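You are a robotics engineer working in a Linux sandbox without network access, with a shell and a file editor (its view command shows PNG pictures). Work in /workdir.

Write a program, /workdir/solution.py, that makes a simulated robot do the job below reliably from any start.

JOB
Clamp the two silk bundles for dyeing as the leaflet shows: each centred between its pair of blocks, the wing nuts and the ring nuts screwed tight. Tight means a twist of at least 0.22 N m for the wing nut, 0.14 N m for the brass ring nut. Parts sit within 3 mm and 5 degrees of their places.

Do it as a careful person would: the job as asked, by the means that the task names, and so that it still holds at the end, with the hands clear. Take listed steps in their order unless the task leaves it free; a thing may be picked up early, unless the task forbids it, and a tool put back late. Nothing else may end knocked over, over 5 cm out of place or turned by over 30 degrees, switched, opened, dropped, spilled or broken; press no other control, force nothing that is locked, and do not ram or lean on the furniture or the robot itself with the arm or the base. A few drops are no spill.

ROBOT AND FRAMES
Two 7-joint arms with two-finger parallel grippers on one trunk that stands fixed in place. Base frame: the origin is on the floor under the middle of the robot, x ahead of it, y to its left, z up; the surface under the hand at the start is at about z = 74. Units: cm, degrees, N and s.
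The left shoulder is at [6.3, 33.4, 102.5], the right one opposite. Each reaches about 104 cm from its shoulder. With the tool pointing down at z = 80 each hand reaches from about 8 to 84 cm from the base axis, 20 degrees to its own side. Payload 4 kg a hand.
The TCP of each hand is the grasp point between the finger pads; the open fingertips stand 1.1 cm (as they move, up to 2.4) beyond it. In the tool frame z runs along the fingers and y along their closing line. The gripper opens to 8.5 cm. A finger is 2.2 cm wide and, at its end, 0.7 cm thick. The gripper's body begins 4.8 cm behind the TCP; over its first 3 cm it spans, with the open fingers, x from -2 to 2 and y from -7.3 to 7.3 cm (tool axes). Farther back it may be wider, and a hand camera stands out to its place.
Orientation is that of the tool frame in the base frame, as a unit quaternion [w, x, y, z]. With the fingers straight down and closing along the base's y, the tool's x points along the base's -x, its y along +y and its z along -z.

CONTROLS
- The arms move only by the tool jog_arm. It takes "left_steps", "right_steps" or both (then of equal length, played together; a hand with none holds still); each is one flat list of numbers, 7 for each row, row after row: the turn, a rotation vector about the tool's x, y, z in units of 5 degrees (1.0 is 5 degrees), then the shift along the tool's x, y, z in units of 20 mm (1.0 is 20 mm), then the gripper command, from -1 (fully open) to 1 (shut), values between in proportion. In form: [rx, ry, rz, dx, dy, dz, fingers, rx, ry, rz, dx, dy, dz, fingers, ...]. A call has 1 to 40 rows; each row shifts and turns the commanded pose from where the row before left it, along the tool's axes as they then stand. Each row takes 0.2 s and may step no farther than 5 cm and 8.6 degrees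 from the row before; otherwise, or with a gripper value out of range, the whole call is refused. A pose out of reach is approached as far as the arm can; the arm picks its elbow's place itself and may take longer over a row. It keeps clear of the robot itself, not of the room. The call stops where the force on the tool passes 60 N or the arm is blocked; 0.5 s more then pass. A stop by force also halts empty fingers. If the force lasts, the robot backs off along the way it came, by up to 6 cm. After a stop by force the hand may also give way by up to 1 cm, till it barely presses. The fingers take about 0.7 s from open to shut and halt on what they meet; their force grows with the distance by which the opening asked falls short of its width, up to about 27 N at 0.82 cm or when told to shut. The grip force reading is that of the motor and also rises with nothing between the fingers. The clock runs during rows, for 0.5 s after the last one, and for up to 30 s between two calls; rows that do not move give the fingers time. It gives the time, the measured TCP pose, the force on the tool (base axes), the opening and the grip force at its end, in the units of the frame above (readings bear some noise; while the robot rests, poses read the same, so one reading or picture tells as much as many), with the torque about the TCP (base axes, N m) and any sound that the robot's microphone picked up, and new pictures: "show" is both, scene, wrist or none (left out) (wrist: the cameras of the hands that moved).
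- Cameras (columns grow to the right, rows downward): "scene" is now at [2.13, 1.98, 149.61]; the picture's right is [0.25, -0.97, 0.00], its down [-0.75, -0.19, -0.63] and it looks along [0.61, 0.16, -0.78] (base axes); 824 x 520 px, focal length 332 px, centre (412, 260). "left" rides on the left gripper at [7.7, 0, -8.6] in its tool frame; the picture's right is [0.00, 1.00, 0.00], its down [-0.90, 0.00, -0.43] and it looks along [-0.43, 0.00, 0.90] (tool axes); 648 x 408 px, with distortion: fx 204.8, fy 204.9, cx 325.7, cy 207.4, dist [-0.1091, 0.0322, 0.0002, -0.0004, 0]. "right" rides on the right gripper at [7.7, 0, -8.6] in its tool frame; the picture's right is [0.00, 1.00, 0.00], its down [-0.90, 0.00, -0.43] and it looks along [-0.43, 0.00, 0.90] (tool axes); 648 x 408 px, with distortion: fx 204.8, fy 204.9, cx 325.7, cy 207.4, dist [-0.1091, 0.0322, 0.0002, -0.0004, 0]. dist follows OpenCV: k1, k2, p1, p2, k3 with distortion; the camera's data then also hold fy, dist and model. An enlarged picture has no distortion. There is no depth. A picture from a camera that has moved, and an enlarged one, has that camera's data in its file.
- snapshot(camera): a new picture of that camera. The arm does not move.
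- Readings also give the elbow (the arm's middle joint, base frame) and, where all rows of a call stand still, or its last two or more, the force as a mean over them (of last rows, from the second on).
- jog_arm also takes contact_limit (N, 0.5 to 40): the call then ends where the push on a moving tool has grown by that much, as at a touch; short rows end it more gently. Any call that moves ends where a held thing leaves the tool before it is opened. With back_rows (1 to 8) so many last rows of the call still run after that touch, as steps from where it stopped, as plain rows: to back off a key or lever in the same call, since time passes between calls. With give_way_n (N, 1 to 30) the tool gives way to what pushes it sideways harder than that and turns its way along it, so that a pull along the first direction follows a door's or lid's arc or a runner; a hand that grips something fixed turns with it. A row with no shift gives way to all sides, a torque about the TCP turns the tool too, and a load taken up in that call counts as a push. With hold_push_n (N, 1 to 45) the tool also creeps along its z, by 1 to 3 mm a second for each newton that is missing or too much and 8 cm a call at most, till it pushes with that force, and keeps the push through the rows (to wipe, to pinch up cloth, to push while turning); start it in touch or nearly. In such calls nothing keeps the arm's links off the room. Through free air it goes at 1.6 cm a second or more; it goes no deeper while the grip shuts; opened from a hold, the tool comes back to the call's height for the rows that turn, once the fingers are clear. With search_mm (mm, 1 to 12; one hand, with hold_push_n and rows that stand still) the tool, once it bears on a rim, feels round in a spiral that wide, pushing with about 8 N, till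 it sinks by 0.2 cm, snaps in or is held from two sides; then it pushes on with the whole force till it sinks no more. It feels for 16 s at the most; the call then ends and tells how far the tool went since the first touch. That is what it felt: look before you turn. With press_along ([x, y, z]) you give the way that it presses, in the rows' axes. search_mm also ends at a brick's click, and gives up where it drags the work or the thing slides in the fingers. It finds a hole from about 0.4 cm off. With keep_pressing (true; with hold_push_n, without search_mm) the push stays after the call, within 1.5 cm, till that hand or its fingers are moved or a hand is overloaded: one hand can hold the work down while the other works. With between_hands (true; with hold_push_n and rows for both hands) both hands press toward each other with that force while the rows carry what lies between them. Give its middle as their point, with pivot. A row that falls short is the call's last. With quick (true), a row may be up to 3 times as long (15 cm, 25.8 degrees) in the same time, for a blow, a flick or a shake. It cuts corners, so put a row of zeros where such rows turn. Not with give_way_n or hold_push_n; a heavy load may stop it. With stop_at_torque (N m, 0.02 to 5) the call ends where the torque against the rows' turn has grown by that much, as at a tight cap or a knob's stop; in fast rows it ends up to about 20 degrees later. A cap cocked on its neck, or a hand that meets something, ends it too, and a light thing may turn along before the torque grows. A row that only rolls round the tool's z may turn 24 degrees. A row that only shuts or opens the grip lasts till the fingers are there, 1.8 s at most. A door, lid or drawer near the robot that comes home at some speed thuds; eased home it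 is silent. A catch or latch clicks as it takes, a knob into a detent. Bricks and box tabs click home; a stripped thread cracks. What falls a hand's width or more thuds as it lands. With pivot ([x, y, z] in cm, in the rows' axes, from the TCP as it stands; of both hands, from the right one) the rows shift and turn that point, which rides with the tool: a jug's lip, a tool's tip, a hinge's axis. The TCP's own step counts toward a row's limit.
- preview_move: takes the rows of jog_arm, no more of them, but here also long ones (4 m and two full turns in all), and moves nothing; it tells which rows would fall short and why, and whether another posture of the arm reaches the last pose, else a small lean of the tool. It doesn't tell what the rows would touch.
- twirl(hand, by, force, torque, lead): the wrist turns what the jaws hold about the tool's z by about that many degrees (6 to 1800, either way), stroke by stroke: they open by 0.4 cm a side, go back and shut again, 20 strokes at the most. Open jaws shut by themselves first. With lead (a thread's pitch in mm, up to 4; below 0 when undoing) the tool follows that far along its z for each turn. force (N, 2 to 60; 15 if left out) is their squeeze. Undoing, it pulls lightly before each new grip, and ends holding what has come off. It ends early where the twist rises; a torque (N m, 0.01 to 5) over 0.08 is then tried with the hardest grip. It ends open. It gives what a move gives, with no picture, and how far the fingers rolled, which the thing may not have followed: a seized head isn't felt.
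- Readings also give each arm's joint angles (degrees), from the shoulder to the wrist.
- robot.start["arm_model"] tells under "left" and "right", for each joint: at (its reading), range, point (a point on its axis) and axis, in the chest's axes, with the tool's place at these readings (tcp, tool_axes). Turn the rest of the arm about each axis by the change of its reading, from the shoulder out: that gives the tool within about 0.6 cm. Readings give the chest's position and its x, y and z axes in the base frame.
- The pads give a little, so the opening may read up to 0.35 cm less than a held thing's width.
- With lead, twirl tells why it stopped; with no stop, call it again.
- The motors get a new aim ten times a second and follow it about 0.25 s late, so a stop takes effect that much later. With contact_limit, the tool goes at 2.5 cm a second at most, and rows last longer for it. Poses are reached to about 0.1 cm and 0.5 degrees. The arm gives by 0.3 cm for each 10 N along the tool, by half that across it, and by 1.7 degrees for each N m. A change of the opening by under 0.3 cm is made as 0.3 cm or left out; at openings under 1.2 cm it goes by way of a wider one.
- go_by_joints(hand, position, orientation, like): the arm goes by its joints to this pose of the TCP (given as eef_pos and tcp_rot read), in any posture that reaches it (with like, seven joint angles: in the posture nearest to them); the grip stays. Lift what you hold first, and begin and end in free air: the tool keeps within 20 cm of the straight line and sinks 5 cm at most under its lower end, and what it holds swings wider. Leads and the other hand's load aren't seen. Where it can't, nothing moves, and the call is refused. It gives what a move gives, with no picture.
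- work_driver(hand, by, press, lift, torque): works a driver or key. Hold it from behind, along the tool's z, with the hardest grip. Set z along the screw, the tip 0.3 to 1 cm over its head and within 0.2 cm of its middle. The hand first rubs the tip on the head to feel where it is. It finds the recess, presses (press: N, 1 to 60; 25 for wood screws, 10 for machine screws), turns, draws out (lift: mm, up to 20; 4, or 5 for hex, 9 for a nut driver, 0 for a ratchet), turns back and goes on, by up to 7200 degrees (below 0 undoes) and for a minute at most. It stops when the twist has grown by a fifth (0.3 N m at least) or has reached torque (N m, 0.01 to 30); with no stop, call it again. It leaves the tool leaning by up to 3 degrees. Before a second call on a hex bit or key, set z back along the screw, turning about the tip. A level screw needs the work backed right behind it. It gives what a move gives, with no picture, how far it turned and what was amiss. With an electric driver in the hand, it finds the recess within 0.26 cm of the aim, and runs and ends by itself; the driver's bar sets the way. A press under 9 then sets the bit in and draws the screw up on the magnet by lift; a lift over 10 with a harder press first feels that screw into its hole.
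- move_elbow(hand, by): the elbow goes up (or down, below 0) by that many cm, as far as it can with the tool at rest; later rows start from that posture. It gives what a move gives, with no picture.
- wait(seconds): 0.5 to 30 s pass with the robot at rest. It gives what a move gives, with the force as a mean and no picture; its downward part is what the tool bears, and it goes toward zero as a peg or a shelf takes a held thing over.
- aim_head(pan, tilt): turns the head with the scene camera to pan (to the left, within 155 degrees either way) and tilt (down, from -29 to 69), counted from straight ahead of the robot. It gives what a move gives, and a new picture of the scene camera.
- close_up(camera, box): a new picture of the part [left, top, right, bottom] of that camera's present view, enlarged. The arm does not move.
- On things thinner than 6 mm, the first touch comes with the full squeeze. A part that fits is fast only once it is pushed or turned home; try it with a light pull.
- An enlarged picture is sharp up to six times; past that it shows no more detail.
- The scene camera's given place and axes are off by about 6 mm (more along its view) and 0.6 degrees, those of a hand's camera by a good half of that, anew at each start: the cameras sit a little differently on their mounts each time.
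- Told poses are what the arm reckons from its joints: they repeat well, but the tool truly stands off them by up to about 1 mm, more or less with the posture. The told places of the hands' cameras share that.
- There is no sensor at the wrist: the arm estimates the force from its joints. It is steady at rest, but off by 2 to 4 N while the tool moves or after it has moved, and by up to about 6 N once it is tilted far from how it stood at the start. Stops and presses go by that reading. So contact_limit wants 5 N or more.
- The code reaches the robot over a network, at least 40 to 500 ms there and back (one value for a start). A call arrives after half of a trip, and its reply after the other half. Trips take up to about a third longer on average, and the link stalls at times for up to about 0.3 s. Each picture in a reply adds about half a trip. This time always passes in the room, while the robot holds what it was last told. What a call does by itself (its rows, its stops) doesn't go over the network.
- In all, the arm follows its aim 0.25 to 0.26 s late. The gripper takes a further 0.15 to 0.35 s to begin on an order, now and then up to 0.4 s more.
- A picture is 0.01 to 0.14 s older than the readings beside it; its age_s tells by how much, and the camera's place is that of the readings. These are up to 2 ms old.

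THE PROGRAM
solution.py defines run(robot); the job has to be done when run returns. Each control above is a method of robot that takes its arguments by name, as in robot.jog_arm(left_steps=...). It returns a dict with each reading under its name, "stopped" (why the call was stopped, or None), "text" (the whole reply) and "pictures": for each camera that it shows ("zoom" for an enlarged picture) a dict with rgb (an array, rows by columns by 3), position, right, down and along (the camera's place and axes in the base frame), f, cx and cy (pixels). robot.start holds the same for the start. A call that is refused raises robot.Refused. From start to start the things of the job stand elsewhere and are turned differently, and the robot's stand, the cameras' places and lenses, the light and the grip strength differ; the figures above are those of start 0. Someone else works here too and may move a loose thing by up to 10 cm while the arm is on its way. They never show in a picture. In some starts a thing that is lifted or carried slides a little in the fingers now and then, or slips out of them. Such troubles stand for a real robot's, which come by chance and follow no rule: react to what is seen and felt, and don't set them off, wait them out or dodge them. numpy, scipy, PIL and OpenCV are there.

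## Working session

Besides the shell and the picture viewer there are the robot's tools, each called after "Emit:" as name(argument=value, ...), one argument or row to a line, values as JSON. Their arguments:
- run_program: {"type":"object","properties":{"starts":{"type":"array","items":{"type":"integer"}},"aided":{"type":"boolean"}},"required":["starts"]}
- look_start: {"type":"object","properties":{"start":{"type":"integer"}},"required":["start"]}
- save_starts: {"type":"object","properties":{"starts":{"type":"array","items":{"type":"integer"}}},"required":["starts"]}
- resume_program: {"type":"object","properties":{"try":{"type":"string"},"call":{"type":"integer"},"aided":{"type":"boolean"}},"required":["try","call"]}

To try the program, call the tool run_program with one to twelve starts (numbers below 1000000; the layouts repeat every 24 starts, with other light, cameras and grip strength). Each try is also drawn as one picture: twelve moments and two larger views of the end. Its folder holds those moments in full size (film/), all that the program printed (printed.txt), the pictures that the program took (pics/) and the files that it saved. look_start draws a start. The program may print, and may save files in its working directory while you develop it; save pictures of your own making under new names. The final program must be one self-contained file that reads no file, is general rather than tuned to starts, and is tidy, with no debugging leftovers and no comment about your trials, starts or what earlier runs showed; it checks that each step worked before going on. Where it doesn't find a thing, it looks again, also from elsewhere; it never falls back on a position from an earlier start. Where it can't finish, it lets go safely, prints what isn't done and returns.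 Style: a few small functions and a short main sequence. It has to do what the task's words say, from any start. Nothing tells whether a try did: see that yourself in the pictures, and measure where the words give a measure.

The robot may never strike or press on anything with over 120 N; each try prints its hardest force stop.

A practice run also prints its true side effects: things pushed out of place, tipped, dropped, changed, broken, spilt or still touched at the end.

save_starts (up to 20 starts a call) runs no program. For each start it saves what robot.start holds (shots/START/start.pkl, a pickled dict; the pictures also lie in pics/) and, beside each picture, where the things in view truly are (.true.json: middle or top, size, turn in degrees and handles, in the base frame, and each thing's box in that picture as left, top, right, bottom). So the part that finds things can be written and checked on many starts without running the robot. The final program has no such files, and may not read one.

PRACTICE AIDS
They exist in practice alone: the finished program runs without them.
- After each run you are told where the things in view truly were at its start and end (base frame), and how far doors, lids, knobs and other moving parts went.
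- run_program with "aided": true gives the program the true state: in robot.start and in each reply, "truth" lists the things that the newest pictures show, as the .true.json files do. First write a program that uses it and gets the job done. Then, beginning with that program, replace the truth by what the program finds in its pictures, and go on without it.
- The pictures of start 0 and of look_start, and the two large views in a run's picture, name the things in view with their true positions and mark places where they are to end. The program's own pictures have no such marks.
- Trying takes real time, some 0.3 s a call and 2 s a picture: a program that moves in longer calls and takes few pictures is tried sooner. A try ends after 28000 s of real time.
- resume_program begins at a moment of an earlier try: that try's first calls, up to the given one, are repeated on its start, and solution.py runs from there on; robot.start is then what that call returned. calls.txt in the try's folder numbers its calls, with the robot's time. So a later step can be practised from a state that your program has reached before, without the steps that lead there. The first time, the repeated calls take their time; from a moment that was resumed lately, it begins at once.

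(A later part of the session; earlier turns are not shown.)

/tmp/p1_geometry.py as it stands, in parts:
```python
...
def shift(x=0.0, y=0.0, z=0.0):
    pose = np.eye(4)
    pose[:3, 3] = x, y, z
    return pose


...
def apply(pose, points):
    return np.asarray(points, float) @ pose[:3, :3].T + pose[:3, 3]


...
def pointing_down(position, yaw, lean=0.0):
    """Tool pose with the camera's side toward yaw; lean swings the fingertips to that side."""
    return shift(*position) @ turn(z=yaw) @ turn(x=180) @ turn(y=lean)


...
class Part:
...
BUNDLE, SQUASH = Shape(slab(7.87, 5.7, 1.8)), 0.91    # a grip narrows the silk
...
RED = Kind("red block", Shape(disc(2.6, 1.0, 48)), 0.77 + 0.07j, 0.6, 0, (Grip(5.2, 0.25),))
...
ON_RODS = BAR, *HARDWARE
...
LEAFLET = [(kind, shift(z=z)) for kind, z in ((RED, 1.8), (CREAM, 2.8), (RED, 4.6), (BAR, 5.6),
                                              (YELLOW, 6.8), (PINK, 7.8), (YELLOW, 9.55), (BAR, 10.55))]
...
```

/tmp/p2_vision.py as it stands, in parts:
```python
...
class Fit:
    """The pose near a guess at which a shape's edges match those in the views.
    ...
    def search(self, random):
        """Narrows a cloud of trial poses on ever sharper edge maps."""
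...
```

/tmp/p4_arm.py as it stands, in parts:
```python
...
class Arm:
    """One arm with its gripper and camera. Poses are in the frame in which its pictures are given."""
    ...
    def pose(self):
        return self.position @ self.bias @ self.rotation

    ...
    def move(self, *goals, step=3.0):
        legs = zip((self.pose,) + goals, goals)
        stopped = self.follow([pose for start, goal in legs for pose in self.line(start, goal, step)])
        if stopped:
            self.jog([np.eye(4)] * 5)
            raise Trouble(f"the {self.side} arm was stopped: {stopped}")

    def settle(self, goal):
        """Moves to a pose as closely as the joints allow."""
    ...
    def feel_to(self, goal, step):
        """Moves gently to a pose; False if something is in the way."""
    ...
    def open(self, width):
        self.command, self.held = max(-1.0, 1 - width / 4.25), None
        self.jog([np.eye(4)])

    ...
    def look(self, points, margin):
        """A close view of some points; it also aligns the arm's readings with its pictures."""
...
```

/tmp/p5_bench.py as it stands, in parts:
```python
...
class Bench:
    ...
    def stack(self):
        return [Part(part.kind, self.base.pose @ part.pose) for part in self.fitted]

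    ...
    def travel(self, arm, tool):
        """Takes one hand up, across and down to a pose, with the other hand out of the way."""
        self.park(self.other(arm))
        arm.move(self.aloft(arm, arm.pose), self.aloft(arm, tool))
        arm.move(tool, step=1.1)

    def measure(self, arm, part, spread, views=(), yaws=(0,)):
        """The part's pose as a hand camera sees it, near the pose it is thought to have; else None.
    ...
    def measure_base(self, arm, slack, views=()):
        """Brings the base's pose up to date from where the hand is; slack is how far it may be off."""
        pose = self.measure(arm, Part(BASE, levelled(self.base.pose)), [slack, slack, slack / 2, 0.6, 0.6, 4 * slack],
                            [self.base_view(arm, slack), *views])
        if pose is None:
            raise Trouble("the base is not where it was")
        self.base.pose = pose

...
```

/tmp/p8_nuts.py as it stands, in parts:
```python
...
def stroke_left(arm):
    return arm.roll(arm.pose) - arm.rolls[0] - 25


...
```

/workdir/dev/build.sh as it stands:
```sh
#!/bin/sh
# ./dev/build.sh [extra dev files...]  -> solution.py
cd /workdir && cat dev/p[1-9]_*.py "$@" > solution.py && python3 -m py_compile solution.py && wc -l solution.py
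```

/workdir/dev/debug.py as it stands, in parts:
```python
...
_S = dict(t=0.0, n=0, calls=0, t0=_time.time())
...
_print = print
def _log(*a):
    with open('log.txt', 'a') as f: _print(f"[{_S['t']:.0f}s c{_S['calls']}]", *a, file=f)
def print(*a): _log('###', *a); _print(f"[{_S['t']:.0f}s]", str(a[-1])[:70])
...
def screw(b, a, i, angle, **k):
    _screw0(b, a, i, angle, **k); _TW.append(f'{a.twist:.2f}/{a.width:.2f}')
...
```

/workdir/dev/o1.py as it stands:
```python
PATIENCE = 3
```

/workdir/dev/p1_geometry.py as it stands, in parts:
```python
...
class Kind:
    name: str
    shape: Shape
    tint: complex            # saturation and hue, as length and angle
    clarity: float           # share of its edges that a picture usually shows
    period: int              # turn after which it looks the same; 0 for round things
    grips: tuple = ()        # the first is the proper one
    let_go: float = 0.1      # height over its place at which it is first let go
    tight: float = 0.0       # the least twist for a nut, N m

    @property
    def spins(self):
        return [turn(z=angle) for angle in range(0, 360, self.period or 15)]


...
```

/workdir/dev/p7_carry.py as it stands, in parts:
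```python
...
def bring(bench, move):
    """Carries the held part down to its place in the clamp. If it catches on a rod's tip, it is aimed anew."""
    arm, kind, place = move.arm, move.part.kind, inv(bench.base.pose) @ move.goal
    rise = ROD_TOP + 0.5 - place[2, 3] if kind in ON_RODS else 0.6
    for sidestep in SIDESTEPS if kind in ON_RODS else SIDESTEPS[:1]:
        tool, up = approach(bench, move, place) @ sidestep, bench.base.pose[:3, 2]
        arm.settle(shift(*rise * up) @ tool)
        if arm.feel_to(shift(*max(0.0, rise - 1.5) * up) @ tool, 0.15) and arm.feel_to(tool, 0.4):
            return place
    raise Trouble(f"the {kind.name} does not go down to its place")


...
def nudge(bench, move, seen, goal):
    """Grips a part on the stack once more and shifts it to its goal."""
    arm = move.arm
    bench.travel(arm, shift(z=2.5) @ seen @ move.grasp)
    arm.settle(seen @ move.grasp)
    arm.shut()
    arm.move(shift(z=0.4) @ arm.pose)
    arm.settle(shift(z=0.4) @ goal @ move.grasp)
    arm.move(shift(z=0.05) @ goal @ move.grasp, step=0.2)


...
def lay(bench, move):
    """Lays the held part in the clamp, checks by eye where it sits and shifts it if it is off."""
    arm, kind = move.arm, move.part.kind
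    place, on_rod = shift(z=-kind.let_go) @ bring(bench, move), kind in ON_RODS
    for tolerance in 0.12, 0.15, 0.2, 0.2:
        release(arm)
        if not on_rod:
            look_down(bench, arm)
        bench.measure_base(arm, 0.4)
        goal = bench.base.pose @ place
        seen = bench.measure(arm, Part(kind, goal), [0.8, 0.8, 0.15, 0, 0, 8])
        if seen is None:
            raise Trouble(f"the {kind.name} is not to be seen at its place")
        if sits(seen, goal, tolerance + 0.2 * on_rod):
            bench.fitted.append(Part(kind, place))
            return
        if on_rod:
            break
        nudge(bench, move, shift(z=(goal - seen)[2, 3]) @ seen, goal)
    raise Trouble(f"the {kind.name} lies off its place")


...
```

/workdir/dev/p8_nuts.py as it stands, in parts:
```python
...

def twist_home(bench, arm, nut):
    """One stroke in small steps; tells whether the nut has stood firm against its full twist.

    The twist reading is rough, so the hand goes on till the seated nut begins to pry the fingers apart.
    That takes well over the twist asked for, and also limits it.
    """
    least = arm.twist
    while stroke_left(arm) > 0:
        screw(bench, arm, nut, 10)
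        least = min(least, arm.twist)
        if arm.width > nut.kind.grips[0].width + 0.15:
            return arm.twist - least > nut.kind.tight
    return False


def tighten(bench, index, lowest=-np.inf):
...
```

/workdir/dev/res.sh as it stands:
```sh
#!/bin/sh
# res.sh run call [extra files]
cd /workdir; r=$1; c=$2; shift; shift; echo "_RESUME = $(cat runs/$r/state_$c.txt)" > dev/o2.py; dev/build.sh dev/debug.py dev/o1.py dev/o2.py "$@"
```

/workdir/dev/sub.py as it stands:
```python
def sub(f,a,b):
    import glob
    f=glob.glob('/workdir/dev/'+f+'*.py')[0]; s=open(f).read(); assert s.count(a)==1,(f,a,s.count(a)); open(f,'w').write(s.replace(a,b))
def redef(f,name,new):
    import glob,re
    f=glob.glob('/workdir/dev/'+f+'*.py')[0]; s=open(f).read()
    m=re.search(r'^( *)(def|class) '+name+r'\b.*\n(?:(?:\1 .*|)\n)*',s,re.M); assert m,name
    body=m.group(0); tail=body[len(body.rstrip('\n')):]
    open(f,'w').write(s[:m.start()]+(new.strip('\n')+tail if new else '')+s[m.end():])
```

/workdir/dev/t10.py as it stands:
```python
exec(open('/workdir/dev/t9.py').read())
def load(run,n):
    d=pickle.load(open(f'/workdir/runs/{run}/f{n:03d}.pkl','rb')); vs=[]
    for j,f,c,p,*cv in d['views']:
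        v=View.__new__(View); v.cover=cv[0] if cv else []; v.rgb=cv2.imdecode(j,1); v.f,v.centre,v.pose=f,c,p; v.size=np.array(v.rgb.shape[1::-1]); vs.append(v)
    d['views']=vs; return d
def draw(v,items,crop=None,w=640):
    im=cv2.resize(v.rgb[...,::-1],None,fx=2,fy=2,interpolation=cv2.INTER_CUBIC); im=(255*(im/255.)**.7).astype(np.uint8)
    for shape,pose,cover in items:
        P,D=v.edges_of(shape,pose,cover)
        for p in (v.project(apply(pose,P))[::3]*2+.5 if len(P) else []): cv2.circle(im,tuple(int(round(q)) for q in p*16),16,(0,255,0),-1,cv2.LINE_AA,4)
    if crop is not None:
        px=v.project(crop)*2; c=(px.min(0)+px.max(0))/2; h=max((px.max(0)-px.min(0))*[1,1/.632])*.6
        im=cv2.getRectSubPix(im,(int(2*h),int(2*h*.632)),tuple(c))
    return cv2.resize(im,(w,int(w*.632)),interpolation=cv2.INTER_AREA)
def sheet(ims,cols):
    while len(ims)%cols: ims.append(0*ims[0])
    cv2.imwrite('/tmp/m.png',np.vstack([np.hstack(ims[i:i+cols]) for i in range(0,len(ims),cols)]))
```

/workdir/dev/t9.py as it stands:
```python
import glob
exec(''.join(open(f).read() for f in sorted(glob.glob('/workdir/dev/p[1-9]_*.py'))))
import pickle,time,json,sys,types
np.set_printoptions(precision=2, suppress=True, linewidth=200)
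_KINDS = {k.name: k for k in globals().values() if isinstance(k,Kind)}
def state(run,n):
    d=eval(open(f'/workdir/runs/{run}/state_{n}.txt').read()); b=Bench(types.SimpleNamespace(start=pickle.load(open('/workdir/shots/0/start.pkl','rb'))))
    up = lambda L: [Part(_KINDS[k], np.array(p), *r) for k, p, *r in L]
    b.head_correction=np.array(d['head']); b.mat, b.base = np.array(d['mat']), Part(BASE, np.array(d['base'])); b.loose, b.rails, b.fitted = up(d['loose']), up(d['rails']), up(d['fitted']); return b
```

Emit:
resume_program(
  try="025_start253",
  call=783,
)

```text
start 253: the program ran to its end; ended at 1445 s after 15 calls; force stops 0; side effects: none; picture: runs/036_start253/film.png
truly, at the start (base frame, cm): clamp base middle [59.5, 11.5, 82.7], turned -90.0 degrees; red round block middle [72.5, -6.0, 75.4], turned 90.0 degrees; red round block middle [63.0, -16.0, 75.4], turned 90.0 degrees; cream silk bundle middle [52.5, 29.0, 75.8], turned 93.0 degrees; clamp bar middle [72.5, 34.0, 75.5], turned 90.0 degrees; yellow square block middle [74.3, -14.2, 75.4], turned -40.0 degrees; yellow square block middle [64.3, -5.7, 75.4], turned 143.0 degrees; pink silk bundle middle [52.5, 40.2, 75.8], turned 88.0 degrees; clamp bar middle [63.0, 34.0, 75.5], turned 90.0 degrees; steel washer middle [72.5, 15.5, 75.8], turned 90.0 degrees; steel washer middle [72.5, 7.5, 75.8], turned 90.0 degrees; wing nut middle [55.6, -3.5, 75.8], turned -58.0 degrees; brass ring nut middle [56.0, -15.5, 77.0], turned 90.0 degrees; wing nut middle [50.5, -5.5, 75.8], turned 90.0 degrees; brass ring nut middle [50.5, -15.5, 77.0], turned 90.0 degrees; blue work board middle [62.0, 11.5, 74.8], turned -90.0 degrees
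truly, at the end (base frame, cm): clamp base middle [59.9, 11.6, 82.7], turned -94.0 degrees; red round block middle [60.0, 11.5, 80.0], turned 103.0 degrees; red round block middle [59.9, 11.3, 77.2], turned 118.0 degrees; cream silk bundle middle [59.9, 11.5, 78.6], turned 86.0 degrees; clamp bar middle [59.9, 11.6, 86.0], turned -94.0 degrees; yellow square block middle [59.9, 11.6, 85.0], turned -4.0 degrees; yellow square block middle [59.9, 11.5, 82.2], turned 86.0 degrees; pink silk bundle middle [59.8, 11.6, 83.6], turned -94.0 degrees; clamp bar middle [60.0, 11.5, 81.1], turned -94.0 degrees; steel washer middle [59.3, 4.1, 86.8], turned 84.0 degrees; steel washer middle [60.5, 19.1, 86.8], turned 55.0 degrees; wing nut middle [60.5, 19.1, 87.9], turned -161.0 degrees; brass ring nut middle [56.0, -15.4, 77.0], turned 90.0 degrees; wing nut middle [59.4, 4.1, 87.9], turned 18.0 degrees; brass ring nut middle [50.5, -15.4, 77.0], turned 90.0 degrees; blue work board middle [62.0, 11.6, 74.8], turned -90.0 degrees
[1425s] The clamp is built and tight.
side 0:+0.04,+0.14,-0.00 1:+0.00,-0.18,+0.03 2:-0.03,-0.14,+0.08 3:-0.07,-0.12,+0.08 4:-0.09,-0.00,+0.03 5:+0.05,-0.51,+0.04 6:-0.04,+0.00,+0.09 7:-0.00,-0.01,+0.13 
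[1443s] END real 24
```

```bash
cd /workdir; grep " fit" runs/035_start253/log.txt | cut -c1-80; cat > /tmp/a.py <<'E'
exec(open('/workdir/dev/t10.py').read())
ims=[]
for run in '034_start253','035_start253','036_start253':
    d=load(run,3); base=load(run,2)['pose']
    for v in d['views']:
        ims.append(draw(v,[(RED.shape,base@LEAFLET[0][1],d['cover'])],apply(base,[(-4,-3,1),(4,3,4),(4,-3,1),(-4,3,4)])))
sheet(ims,2)
E
python3 /tmp/a.py
```

```text
[284s c14]   fit1 base s=0.58 at [59.57 11.39 74.74] y89.7 t0.1 d 0.23 0.02 -0.0
[284s c15]   fit2 base s=0.56 at [59.57 11.39 74.74] y89.7 t0.1 d 0.00 -0.00 0.0
[284s c15]   fit3 red s=0.52 at [59.39 11.43 76.55] y89.7 t0.1 d -0.18 0.00 0.01
[284s c15]   fit4 bundle s=0.47 at [59.59 11.42 77.6 ] y90.0 t0.1 d 0.03 0.03 0.
```

View /tmp/m.png

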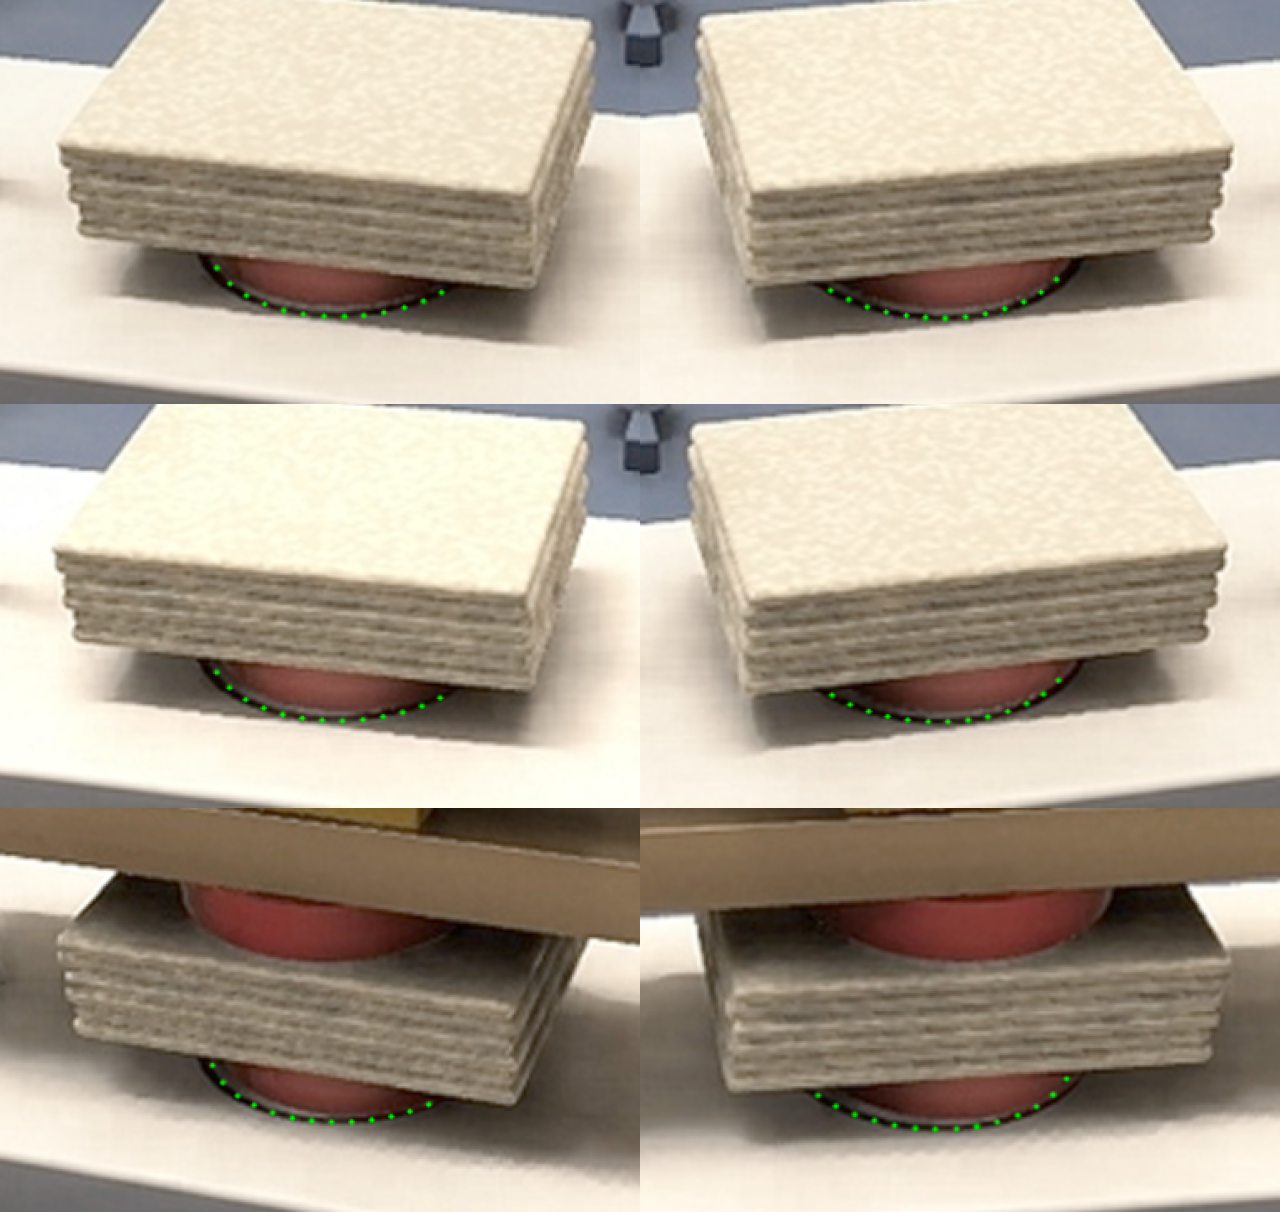

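```bash
cd /workdir; cat > dev/e12.py <<'E'
def _redness(v):
    v = copy.copy(v); v.__dict__.pop('gradients', None); v.__dict__.pop('directions', None)
    c = v.rgb.astype(np.float32) + 25; v.rgb = np.dstack([np.clip((c[..., 0] / c[..., 1] - 1.1) * 500, 0, 200).astype(np.uint8)] * 3); return v
def _side(b, n=None, arm=None):
    arm = arm or b.arms[1]; views = []
    keep = b.base.pose.copy(); fitted = b.fitted
    if n: b.fitted = [Part(k, p) for k, p in LEAFLET[:n]]
    arm.open(8.5)
    for y in -7, 7:
        tool = pointing_down(b.base.pose[:3, 3] + [-19, y, 5], -1.5 * y, 66)
        b.travel(arm, tool)
        views.append(arm.look(b.base.corners, 0.5))
    b.measure_base(arm, 1.0, views[:1]); b.measure_base(arm, 0.3, views[:1])
    out = ''
    for i, p in enumerate(b.stack[:8]):
        s = b.measure(arm, p, [0.3, 0.3, 0.1, 0, 0, 3], [_redness(v) for v in views] if i == 0 else views)
        if s is not None:
            e = inv(p.pose) @ s; out += f'{i}:{e[0,3]:+.2f},{e[1,3]:+.2f},{e[2,3]:+.2f} '
    _print('side', out); b.fitted = fitted
E
cat > /tmp/a.py <<'E'
exec(open('/workdir/dev/t10.py').read()); exec(open('/workdir/dev/e12.py').read())
for run in '033_start253','034_start253','035_start253','036_start253':
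    d=load(run,3); base=load(run,2)['pose']
    f=Fit([_redness(v) for v in d['views']],RED.shape,d['guess'],[.3,.3,.1,0,0,0],None,d['cover']); print(run,(inv(base)@f.pose)[:3,3],f.support)
E
python3 /tmp/a.py
cat > /tmp/x2.py <<'E'
_LAST = 0
def _AFTER(b):
    for k in range(3):
        _side(b)
        for _ in range(13 if k < 2 else 0): b.robot.wait(seconds=30)
E
dev/res.sh 025_start253 783 dev/e12.py /tmp/x2.py
```

```text
033_start253 [-0.07 -0.11  1.87] 0.44901477292593195
034_start253 [-0.03 -0.2   1.85] 0.5993477471704974
035_start253 [-0.25 -0.16  1.84] 0.49408027751985034
036_start253 [-0.36 -0.09  1.84] 0.5868919688245374
1732 solution.py
```

Emit:
resume_program(
  try="025_start253",
  call=783,
)

```text
start 253: the program ran to its end; ended at 2287 s after 59 calls; force stops 0; side effects: none; picture: runs/037_start253/film.png
truly, at the start (base frame, cm): clamp base middle [59.5, 11.5, 82.7], turned -90.0 degrees; red round block middle [72.5, -6.0, 75.4], turned 90.0 degrees; red round block middle [63.0, -16.0, 75.4], turned 90.0 degrees; cream silk bundle middle [52.5, 29.0, 75.8], turned 93.0 degrees; clamp bar middle [72.5, 34.0, 75.5], turned 90.0 degrees; yellow square block middle [74.3, -14.2, 75.4], turned -40.0 degrees; yellow square block middle [64.3, -5.7, 75.4], turned 143.0 degrees; pink silk bundle middle [52.5, 40.2, 75.8], turned 88.0 degrees; clamp bar middle [63.0, 34.0, 75.5], turned 90.0 degrees; steel washer middle [72.5, 15.5, 75.8], turned 90.0 degrees; steel washer middle [72.5, 7.5, 75.8], turned 90.0 degrees; wing nut middle [55.6, -3.5, 75.8], turned -58.0 degrees; brass ring nut middle [56.0, -15.5, 77.0], turned 90.0 degrees; wing nut middle [50.5, -5.5, 75.8], turned 90.0 degrees; brass ring nut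 middle [50.5, -15.5, 77.0], turned 90.0 degrees; blue work board middle [62.0, 11.5, 74.8], turned -90.0 degrees
truly, at the end (base frame, cm): clamp base middle [59.9, 11.6, 82.7], turned -94.0 degrees; red round block middle [60.0, 11.5, 80.0], turned 103.0 degrees; red round block middle [59.9, 11.3, 77.2], turned 118.0 degrees; cream silk bundle middle [59.9, 11.5, 78.6], turned 86.0 degrees; clamp bar middle [59.9, 11.6, 86.0], turned -94.0 degrees; yellow square block middle [59.9, 11.6, 85.0], turned -4.0 degrees; yellow square block middle [59.9, 11.5, 82.2], turned 86.0 degrees; pink silk bundle middle [59.8, 11.6, 83.6], turned -94.0 degrees; clamp bar middle [60.0, 11.5, 81.1], turned -94.0 degrees; steel washer middle [59.3, 4.1, 86.8], turned 84.0 degrees; steel washer middle [60.5, 19.1, 86.8], turned 55.0 degrees; wing nut middle [60.5, 19.1, 87.9], turned -161.0 degrees; brass ring nut middle [56.0, -15.4, 77.0], turned 90.0 degrees; wing nut middle [59.4, 4.1, 87.9], turned 18.0 degrees; brass ring nut middle [50.5, -15.4, 77.0], turned 90.0 degrees; blue work board middle [62.0, 11.6, 74.8], turned -90.0 degrees
[1425s] The clamp is built and tight.
side 0:-0.00,-0.27,+0.04 1:+0.01,-0.22,+0.02 2:+0.13,-0.01,+0.09 3:+0.08,+0.19,+0.07 4:+0.01,-0.08,+0.04 5:-0.07,+0.14,+0.06 6:-0.02,-0.02,+0.13 7:+0.00,+0.03,+0.14 
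side 0:+0.02,-0.26,+0.04 1:+0.03,-0.20,+0.03 2:+0.14,-0.01,+0.08 3:+0.07,+0.12,+0.08 4:-0.01,-0.10,+0.04 5:-0.08,+0.08,+0.05 6:-0.03,+0.01,+0.13 7:-0.02,+0.02,+0.15 
side 0:-0.01,-0.27,+0.05 1:+0.02,-0.21,+0.02 2:+0.11,+0.02,+0.10 3:+0.06,+0.18,+0.07 4:+0.00,-0.07,+0.04 5:-0.09,+0.13,+0.06 6:-0.01,-0.02,+0.12 7:-0.03,+0.03,+0.13 
[2285s] END real 465
```

```bash
cd /workdir; for s in 244 246 248 250 251 253; do echo "== $s"; python3 - <<E
import re
idx=None
for l in open('runs/025_start$s/log.txt'):
    m=re.search(r'regrip -> (\d+) height (\S+) screwed (\d+)',l)
    if m: idx=m.groups()
    if 'twist_home ->' in l:
        a=l.split('->')[1].split(); t=[x.split('/') for x in a[1:]]
        print(idx[0],idx[1][:5],a[0][0],' '.join(f"{round(float(x)*10)}"+(f"/{y[2:]}" if i>=len(t)-4 else '') for i,(x,y) in enumerate(t)))
E
done
```

```text
== 244
11 0.059 F 0 -2 -1 0 0 -1 0 0 -1 0 0 -1 0 1 -1 0/48 1/48 0/48 0/48
10 0.059 F 0 0 0 0 0 0 0 0 2 1 0 0 1 2 2 2/51 3/51 4/56 3/56
10 0.013 T -1 -2 2 3 5 5 8 7/64 8/64 9/69 10/85
11 0.013 T -1/56 -1/48 8/64 9/85
12 0.097 F -1 0 -1 -1 -1 -1 -1 -1 0 -1 -1 0 0 0 1/68 0/68 0/68 0/68
12 0.042 F 0 0 0 -1 -2 -1 -1 -2 -1 0 -1 1 0 0 -1 -1/68 0/68 -1/68 0/68
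12 -0.05 F -1 0 1 -1 1 0 -1 0 0 0 0 -2 -2 0 -1/68 0/68 -1/68 -1/68
12 -0.10 T 0/73 2/73 5/75 5/12
13 0.345 F -1 0 0 0 0 0 -1 -1 -1 0 -1 0 -1 0 1 -1/68 0/68 -1/68 0/68
13 0.291 F 0 -1 0 0 -1 -1 -1 0 -2 0 0 0 -1 1 0/68 0/68 1/68 0/68
13 0.241 T -1 -1 -1 0 0 -1 0 0 0 0 0/68 0/73 1/73 6/96
== 246
11 0.074 F -1 -1 0 0 -1 -1 -1 1 2 0 -1 1 -1 -1 -2/60 -2/60 0/60 -1/60
11 -0.00 F -1 -1 -1 -1 -1 0 0 -1 0 0 0 0 1 1 0 -1/52 9/60 1/52 0/52
10 0.066 F 1 1 6 6 5 9 8 7 9 9 10 10 11 9 11 8/64 3/56 2/52 2/48
10 0.033 T 2 1 9 2 3 1 3 0 4 1 3/48 0/52 11/72 17/16
11 -0.03 T -2/56 -2/48 8/60 10/04
12 0.097 F 1 0 2 1 -1 -1 2 1 0 0 1 -1 0 1 1 1/68 4/68 0/68 2/68
12 -0.07 F 2 1 0 2 2 1 2 0 2 1 1 1 2 3 1/68 -1/68 1/68 1/68
12 -0.02 F 2 1 0 0 0 2 0 2 1 1 2 2 2 3 1/68 1/68 1/68 2/68
12 -0.12 T 3/72 4/72 8/76 8/08
13 0.203 F 0 -2 0 -1 -1 0 0 0 2 0 0 0 0 0 0 -1/68 0/68 0/68 0/68
13 0.265 F -1 -1 -1 0 0 -1 -1 0 0 0 0 -1 -1 -1/68 -1/68 0/68 -2/68
13 0.063 T 0 0 0 -1 -1 -1 -1 0 -1 0 0 1/72 2/72 6/72 6/08
== 248
11 0.071 F 3 2 1 2 1 1 1 0 1 0 1 4 2 2 1/59 1/59 0/59 2/59
10 0.115 F 1 2 0 2 1 2 0 2 -1 0 2 2 1 0 2 2/59 1/59 2/59 1/59
10 0.067 F 1 0 1 3 4 3 3 3 5 5 5 6 8 7 8/52 9/55 9/55 11/59
10 0.016 T 1 0 9 12 14/63 13/66 15/70 15/81
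11 0.029 T 0 -1 12/55 14/63 16/66 17/89
12 0.056 F 1 0 1 -1 2 0 0 1 1 0 1 1 0 0 0/67 0/67 1/67 1/67
12 -0.00 F 1 1 1 0 2 0 1 1 1 1 1 1 2 2 0/67 -1/67 1/67 1/67
12 -0.08 T 2 2 3 2 -1 0 1 3 0 1 0 3/70 4/70 9/85 11/26
13 0.156 F 2 0 2 0 1 1 -1 2 0 3 1 2 3 1 2 2/67 1/67 0/67 1/67
13 0.065 F 2 1 0 1 1 1 1 1 0 1 2 1 1 0/67 1/67 2/67 1/67
13 0.046 T 0 2 0 1 2 1 0 1 2 0 1 0 1/67 3/67 4/70 10/89
== 250
11 0.082 F -1 -1 0 0 1 1 0 1 1 -1 0 1 0 2 2 3/60 4/60 1/52 4/48
11 0.009 F 0 0 3 2 2 3 3 5 4 5 5 5 4 8 6 7 8/56 8/56 8/56 10/60
10 0.078 F 0 3 5 3 4 5 5 4 6 8 8 10 5 6 4 2/52 4/52 4/52 3/52
10 0.025 T 2 2 10 4 5 3 6 6 8 9/60 9/56 12/60 14/96
11 -0.01 T 0/56 1/48 10/60 15/92
12 0.049 F 0 0 2 1 2 1 2 2 2 0 4 2 1 4 1 2/68 1/68 3/68 1/68
12 -0.01 F 1 2 1 2 2 1 1 2 1 3 2 2 2 1 3/68 3/68 2/68 2/68
12 -0.09 T 0 6/68 4/72 8/72 9/08
13 0.142 F 1 0 0 1 2 0 0 0 1 2 -2 1 1 0 2 2/68 0/68 1/68 2/68
13 0.119 F -1 1 0 1 1 0 1 0 2 1 -2 0 1 0 0/68 0/68 1/68 1/68
13 0.098 T 0 1 1 1 0 -1 2 -2 0 1 1 2/68 4/72 5/72 8/08
== 251
11 0.074 F -1 -2 -1 -1 0 -1 -1 -1 -1 -2 -2 -1 -3 -2 -2 -1/52 -2/47 -1/47 0/47
10 0.086 F 1 -1 1 2 1 2 2 1 1 1 2 2 2 2 2 3/52 3/52 3/52 4/52
10 0.029 T 0 0 4 5 4 6 6 6/60 7/63 8/68 8/76
11 0.008 T -1/57 -3/47 5/63 7/84
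12 0.034 F -1 1 0 0 1 0 -1 0 0 1 0 2 0 1 1 -1/67 0/67 0/67 2/67
12 -0.00 F 0 0 1 1 1 0 0 0 1 0 1 1 0 0 0/67 0/67 -1/67 1/67
12 -0.11 T 1/72 1/72 6/77 4/15
13 0.237 F -2 0 -1 -2 -1 -1 -1 0 -1 -1 -1 -1 -1 -1 -2 -1/67 -2/67 -2/67 0/67
13 0.156 F -2 0 0 -1 -1 0 -2 -2 -1 -2 -1 -1 -3 -1/67 -2/67 -2/67 0/67
13 0.102 T -2 -2 0 -1 0 -2 -1 -1 -1 -2 -2 0/72 0/72 1/72 5/99
== 253
11 0.065 F 3 3 2 1 2 3 3 1 3 2 2 3 4 3 4 2/58 2/58 3/58 3/58
10 0.113 F 2 4 1 4 4 1 3 3 2 3 3 3 4 2 4 4/58 4/55 0/51 4/48
10 0.071 F 3 4 3 5 3 2 2 4 3 5 4 4 3 6 8 7 8/51 11/55 12/55 12/58
10 0.012 T 2 2 11 15 15/66 16/69 17/73 20/76
11 0.035 T 2 4 16/55 18/69 18/73 21/80
12 0.089 F 3 5 2 2 3 4 3 4 1 4 2 1 3 2 2/68 3/68 2/68 3/68
12 0.033 F 1 2 -1 2 3 1 4 3 2 1 3 2 2 1 3 2/68 2/68 3/68 2/68
12 0.038 T 1 2 5 2 0 1 3 2 2 1 4/68 3/68 11/72 13/08
13 0.313 F 4 2 2 1 3 3 3 2 3 2 2 1 3 2 4 2/68 2/68 2/68 3/68
13 0.245 F 2 2 2 4 2 2 2 2 2 3 2 2 3 4/68 4/68 4/68 3/68
13 0.194 T 2 2 3 3 3 3 3 3 2 4 2 3 3/68 4/68 4/72 11/94
```

```bash
cd /workdir; cat dev/e11.py | head -50; for f in runs/0{0,1,2}*/log.txt; do grep -B3 "slipped" $f | grep -E "slipped|take ->|jog|>>" | cut -c1-210 | sed "s#^#$(echo $f | cut -d/ -f2) #"; done | grep -v "^024" | head -40
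```

```text
_LAST = 1
def _pack(v): return (cv2.imencode('.jpg', v.rgb, [1, 97])[1], v.f, v.centre, v.pose, [c.astype(np.float32) for c in v.cover])
def _AFTER(b):
    rnd = np.random.default_rng(int(b.base.pose[1, 3] * 100) % 1000); n = 0
    todo = [p for p in b.loose if p.kind in HARDWARE] + [next(p for p in b.loose if p.kind is k) for k in (RED, YELLOW, CREAM, BAR)]
    for part in todo:
        try:
            for _ in range(3):
                cost, m = plan_move(b, part, part.pose, False, b.relief(part))
                if cost == np.inf: raise Trouble('no plan')
                if take(b, m): break
            else: continue
            arm = m.arm
            arm.move(b.over_rods(arm, arm.pose))
            f = rnd.uniform(0.2, 1.0)
            goal = arm.within_reach(shift(*(f * (b.base.pose - arm.pose)[:2, 3] + rnd.uniform(-3, 3, 2))) @ arm.pose)
            arm.move(goal); arm.open(8.5); arm.jog([np.eye(4)] * 5)
            middle = np.r_[arm.pose[:2, 3], b.mat[2, 3]]; views = []; truth = []
            for y in -7, 7:
                b.travel(arm, arm.within_reach(pointing_down(middle + [-5, y, ROD_TOP + 5], 0, 22)))
                views.append(_pack(arm.look(middle[None], 13))); truth += _S['truth']
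            _dump(b); n += 1
            _pickle.dump(dict(kind=part.kind.name, views=views, middle=middle, truth=truth, state=_S['calls']), open(f'f9{n:02d}.pkl', 'wb'))
        except Trouble as t:
            print(t); recover(b)
016_start113 [482s c277]    jog l [77.51, 24.11, 81.24] F [-0.2, 1.2, -0.5] Mz 0.03 w 0.64 j [3, 74, -12, 19, 7, 86, 83] stopped in row 5 (left hand): the held thing left the tool; the commanded pose is now the measured one
016_start113 [484s c278] ### Trouble: the clamp bar has slipped out of the fingers
016_start46 [282s c186]    jog r [59.48, 6.64, 85.06] F [-1.3, 1.2, -0.1] Mz 0.07 w 1.45 j [32, 60, -14, 46, 12, 75, 48] stopped in row 1 (right hand): the held thing left the tool; the commanded pose is now the measured o
016_start46 [283s c187] ### Trouble: the yellow block has slipped out of the fingers
021_start248 [93s c37]    jog l [64.36, 16.39, 83.25] F [0.7, -1.4, -0.1] Mz -0.07 w 3.96 j [27, 48, 9, 76, 8, 52, -71] stopped in row 24 (left hand): the held thing left the tool; the commanded pose is now the measured one
021_start248 [95s c38] ### Trouble: the red block has slipped out of the fingers
021_start251 [266s c144]    jog l [68.04, 27.96, 80.74] F [1.1, 0.8, 0.1] Mz -0.24 w 3.92 j [-2, 56, -14, 62, 13, 64, 77] stopped in row 4 (left hand): the held thing left the tool; the commanded pose is now the measured on
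021_start251 [267s c145] ### Trouble: the clamp bar has slipped out of the fingersgrep: runs/00*/log.txt: No such file or directory
```

```bash
cd /workdir; python3 - <<'E'
exec(open('/workdir/dev/sub.py').read())
sub('p1','let_go: float = 0.1      # height','let_go: float = 0.2      # height')
sub('p7','''    arm.move(shift(z=0.4) @ arm.pose)
    arm.settle(shift(z=0.4) @ goal @ move.grasp)
    arm.move(shift(z=0.05) @ goal @ move.grasp, step=0.2)
''','''    arm.move(shift(z=0.5) @ arm.pose)
    arm.settle(shift(z=move.part.kind.let_go) @ goal @ move.grasp)
''')
sub('p7','''and arm.feel_to(tool, 0.4):
            return place''','''and arm.feel_to(tool, 0.4):
            if kind not in ON_RODS:
                arm.settle(tool)
            return place''')
sub('p7','for tolerance in 0.12, 0.15, 0.2, 0.2:','for tolerance in 0.1 + 0.04 * (kind.shape is BUNDLE), 0.14, 0.2, 0.2:')
redef('p8','twist_home','''
def twist_home(bench, arm, nut):
    """One stroke in small steps; tells whether the nut has stood firm against its full twist.

    The twist reading is rough, so the hand goes on till the reading stays well over the twist asked
    for, or till the seated nut begins to pry the fingers apart.
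    """
    twists = [arm.twist]
    while stroke_left(arm) > 0:
        screw(bench, arm, nut, 10)
        twists.append(arm.twist)
        if arm.width > nut.kind.grips[0].width + 0.15 or min(twists[-2:]) - min(twists) > 0.9:
            return arm.twist - min(twists) > nut.kind.tight
    return False
''')
E
cat > dev/e13.py <<'E'

# fault injection: let go of the held part somewhere along its way
_INJ = dict(p=0.5, kinds=None, left=None, done=set(), rnd=None, lo=1, hi=62)
_take1 = take
def take(b, m):
    if _INJ['rnd'] is None: _INJ['rnd'] = np.random.default_rng(int(abs(b.arms[0].correction[0, 3]) * 1e6) % 100000 + _INJ.get('seed', 0))
    r, n = _INJ['rnd'], len(b.fitted); _INJ['left'] = None
    if m.final and n not in _INJ['done'] and (_INJ['kinds'] is None or m.part.kind in _INJ['kinds']):
        if r.random() < _INJ['p']: _INJ['left'] = r.uniform(1.5, 5) if r.random() < 0.2 else r.uniform(_INJ['lo'], _INJ['hi']); _INJ['n'] = n
    return _take1(b, m)
_jog1 = Arm.jog
def _jog(s, steps, **o):
    if s.held and _INJ['left'] is not None:
        d = np.cumsum([norm(x[:3, 3]) for x in steps])
        if d[-1] > _INJ['left']:
            k = int(np.searchsorted(d, _INJ['left'])) + 1; _INJ['left'] = None; _INJ['done'].add(_INJ['n'])
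            _jog1(s, steps[:k], **o); b = _S['bench']
            _log('### INJECT', s.held.kind.name, 'in base', (inv(b.base.pose) @ s.pose @ s.held.pose)[:3, 3])
            s.command = 1 - (s.width + 0.7) / 4.25; _jog1(s, [np.eye(4)] * 3); s.command = 1.0
            _jog1(s, [np.eye(4)]); return _jog1(s, steps[k:] + [np.eye(4)], **o)
        _INJ['left'] -= d[-1]
    return _jog1(s, steps, **o)
Arm.jog = _jog
E
cat > /tmp/x.py <<'E'
_LAST = 3
PATIENCE = 5
def print(*a): _log('###', *a); (_print(f"[{_S['t']:.0f}s]", str(a[-1])[:50]) if 'Trouble' not in a[0] else 0)
E
dev/build.sh dev/debug.py dev/o1.py dev/e13.py /tmp/x.py; cp /tmp/x.py dev/x3.py
```

```text
1734 solution.py
```

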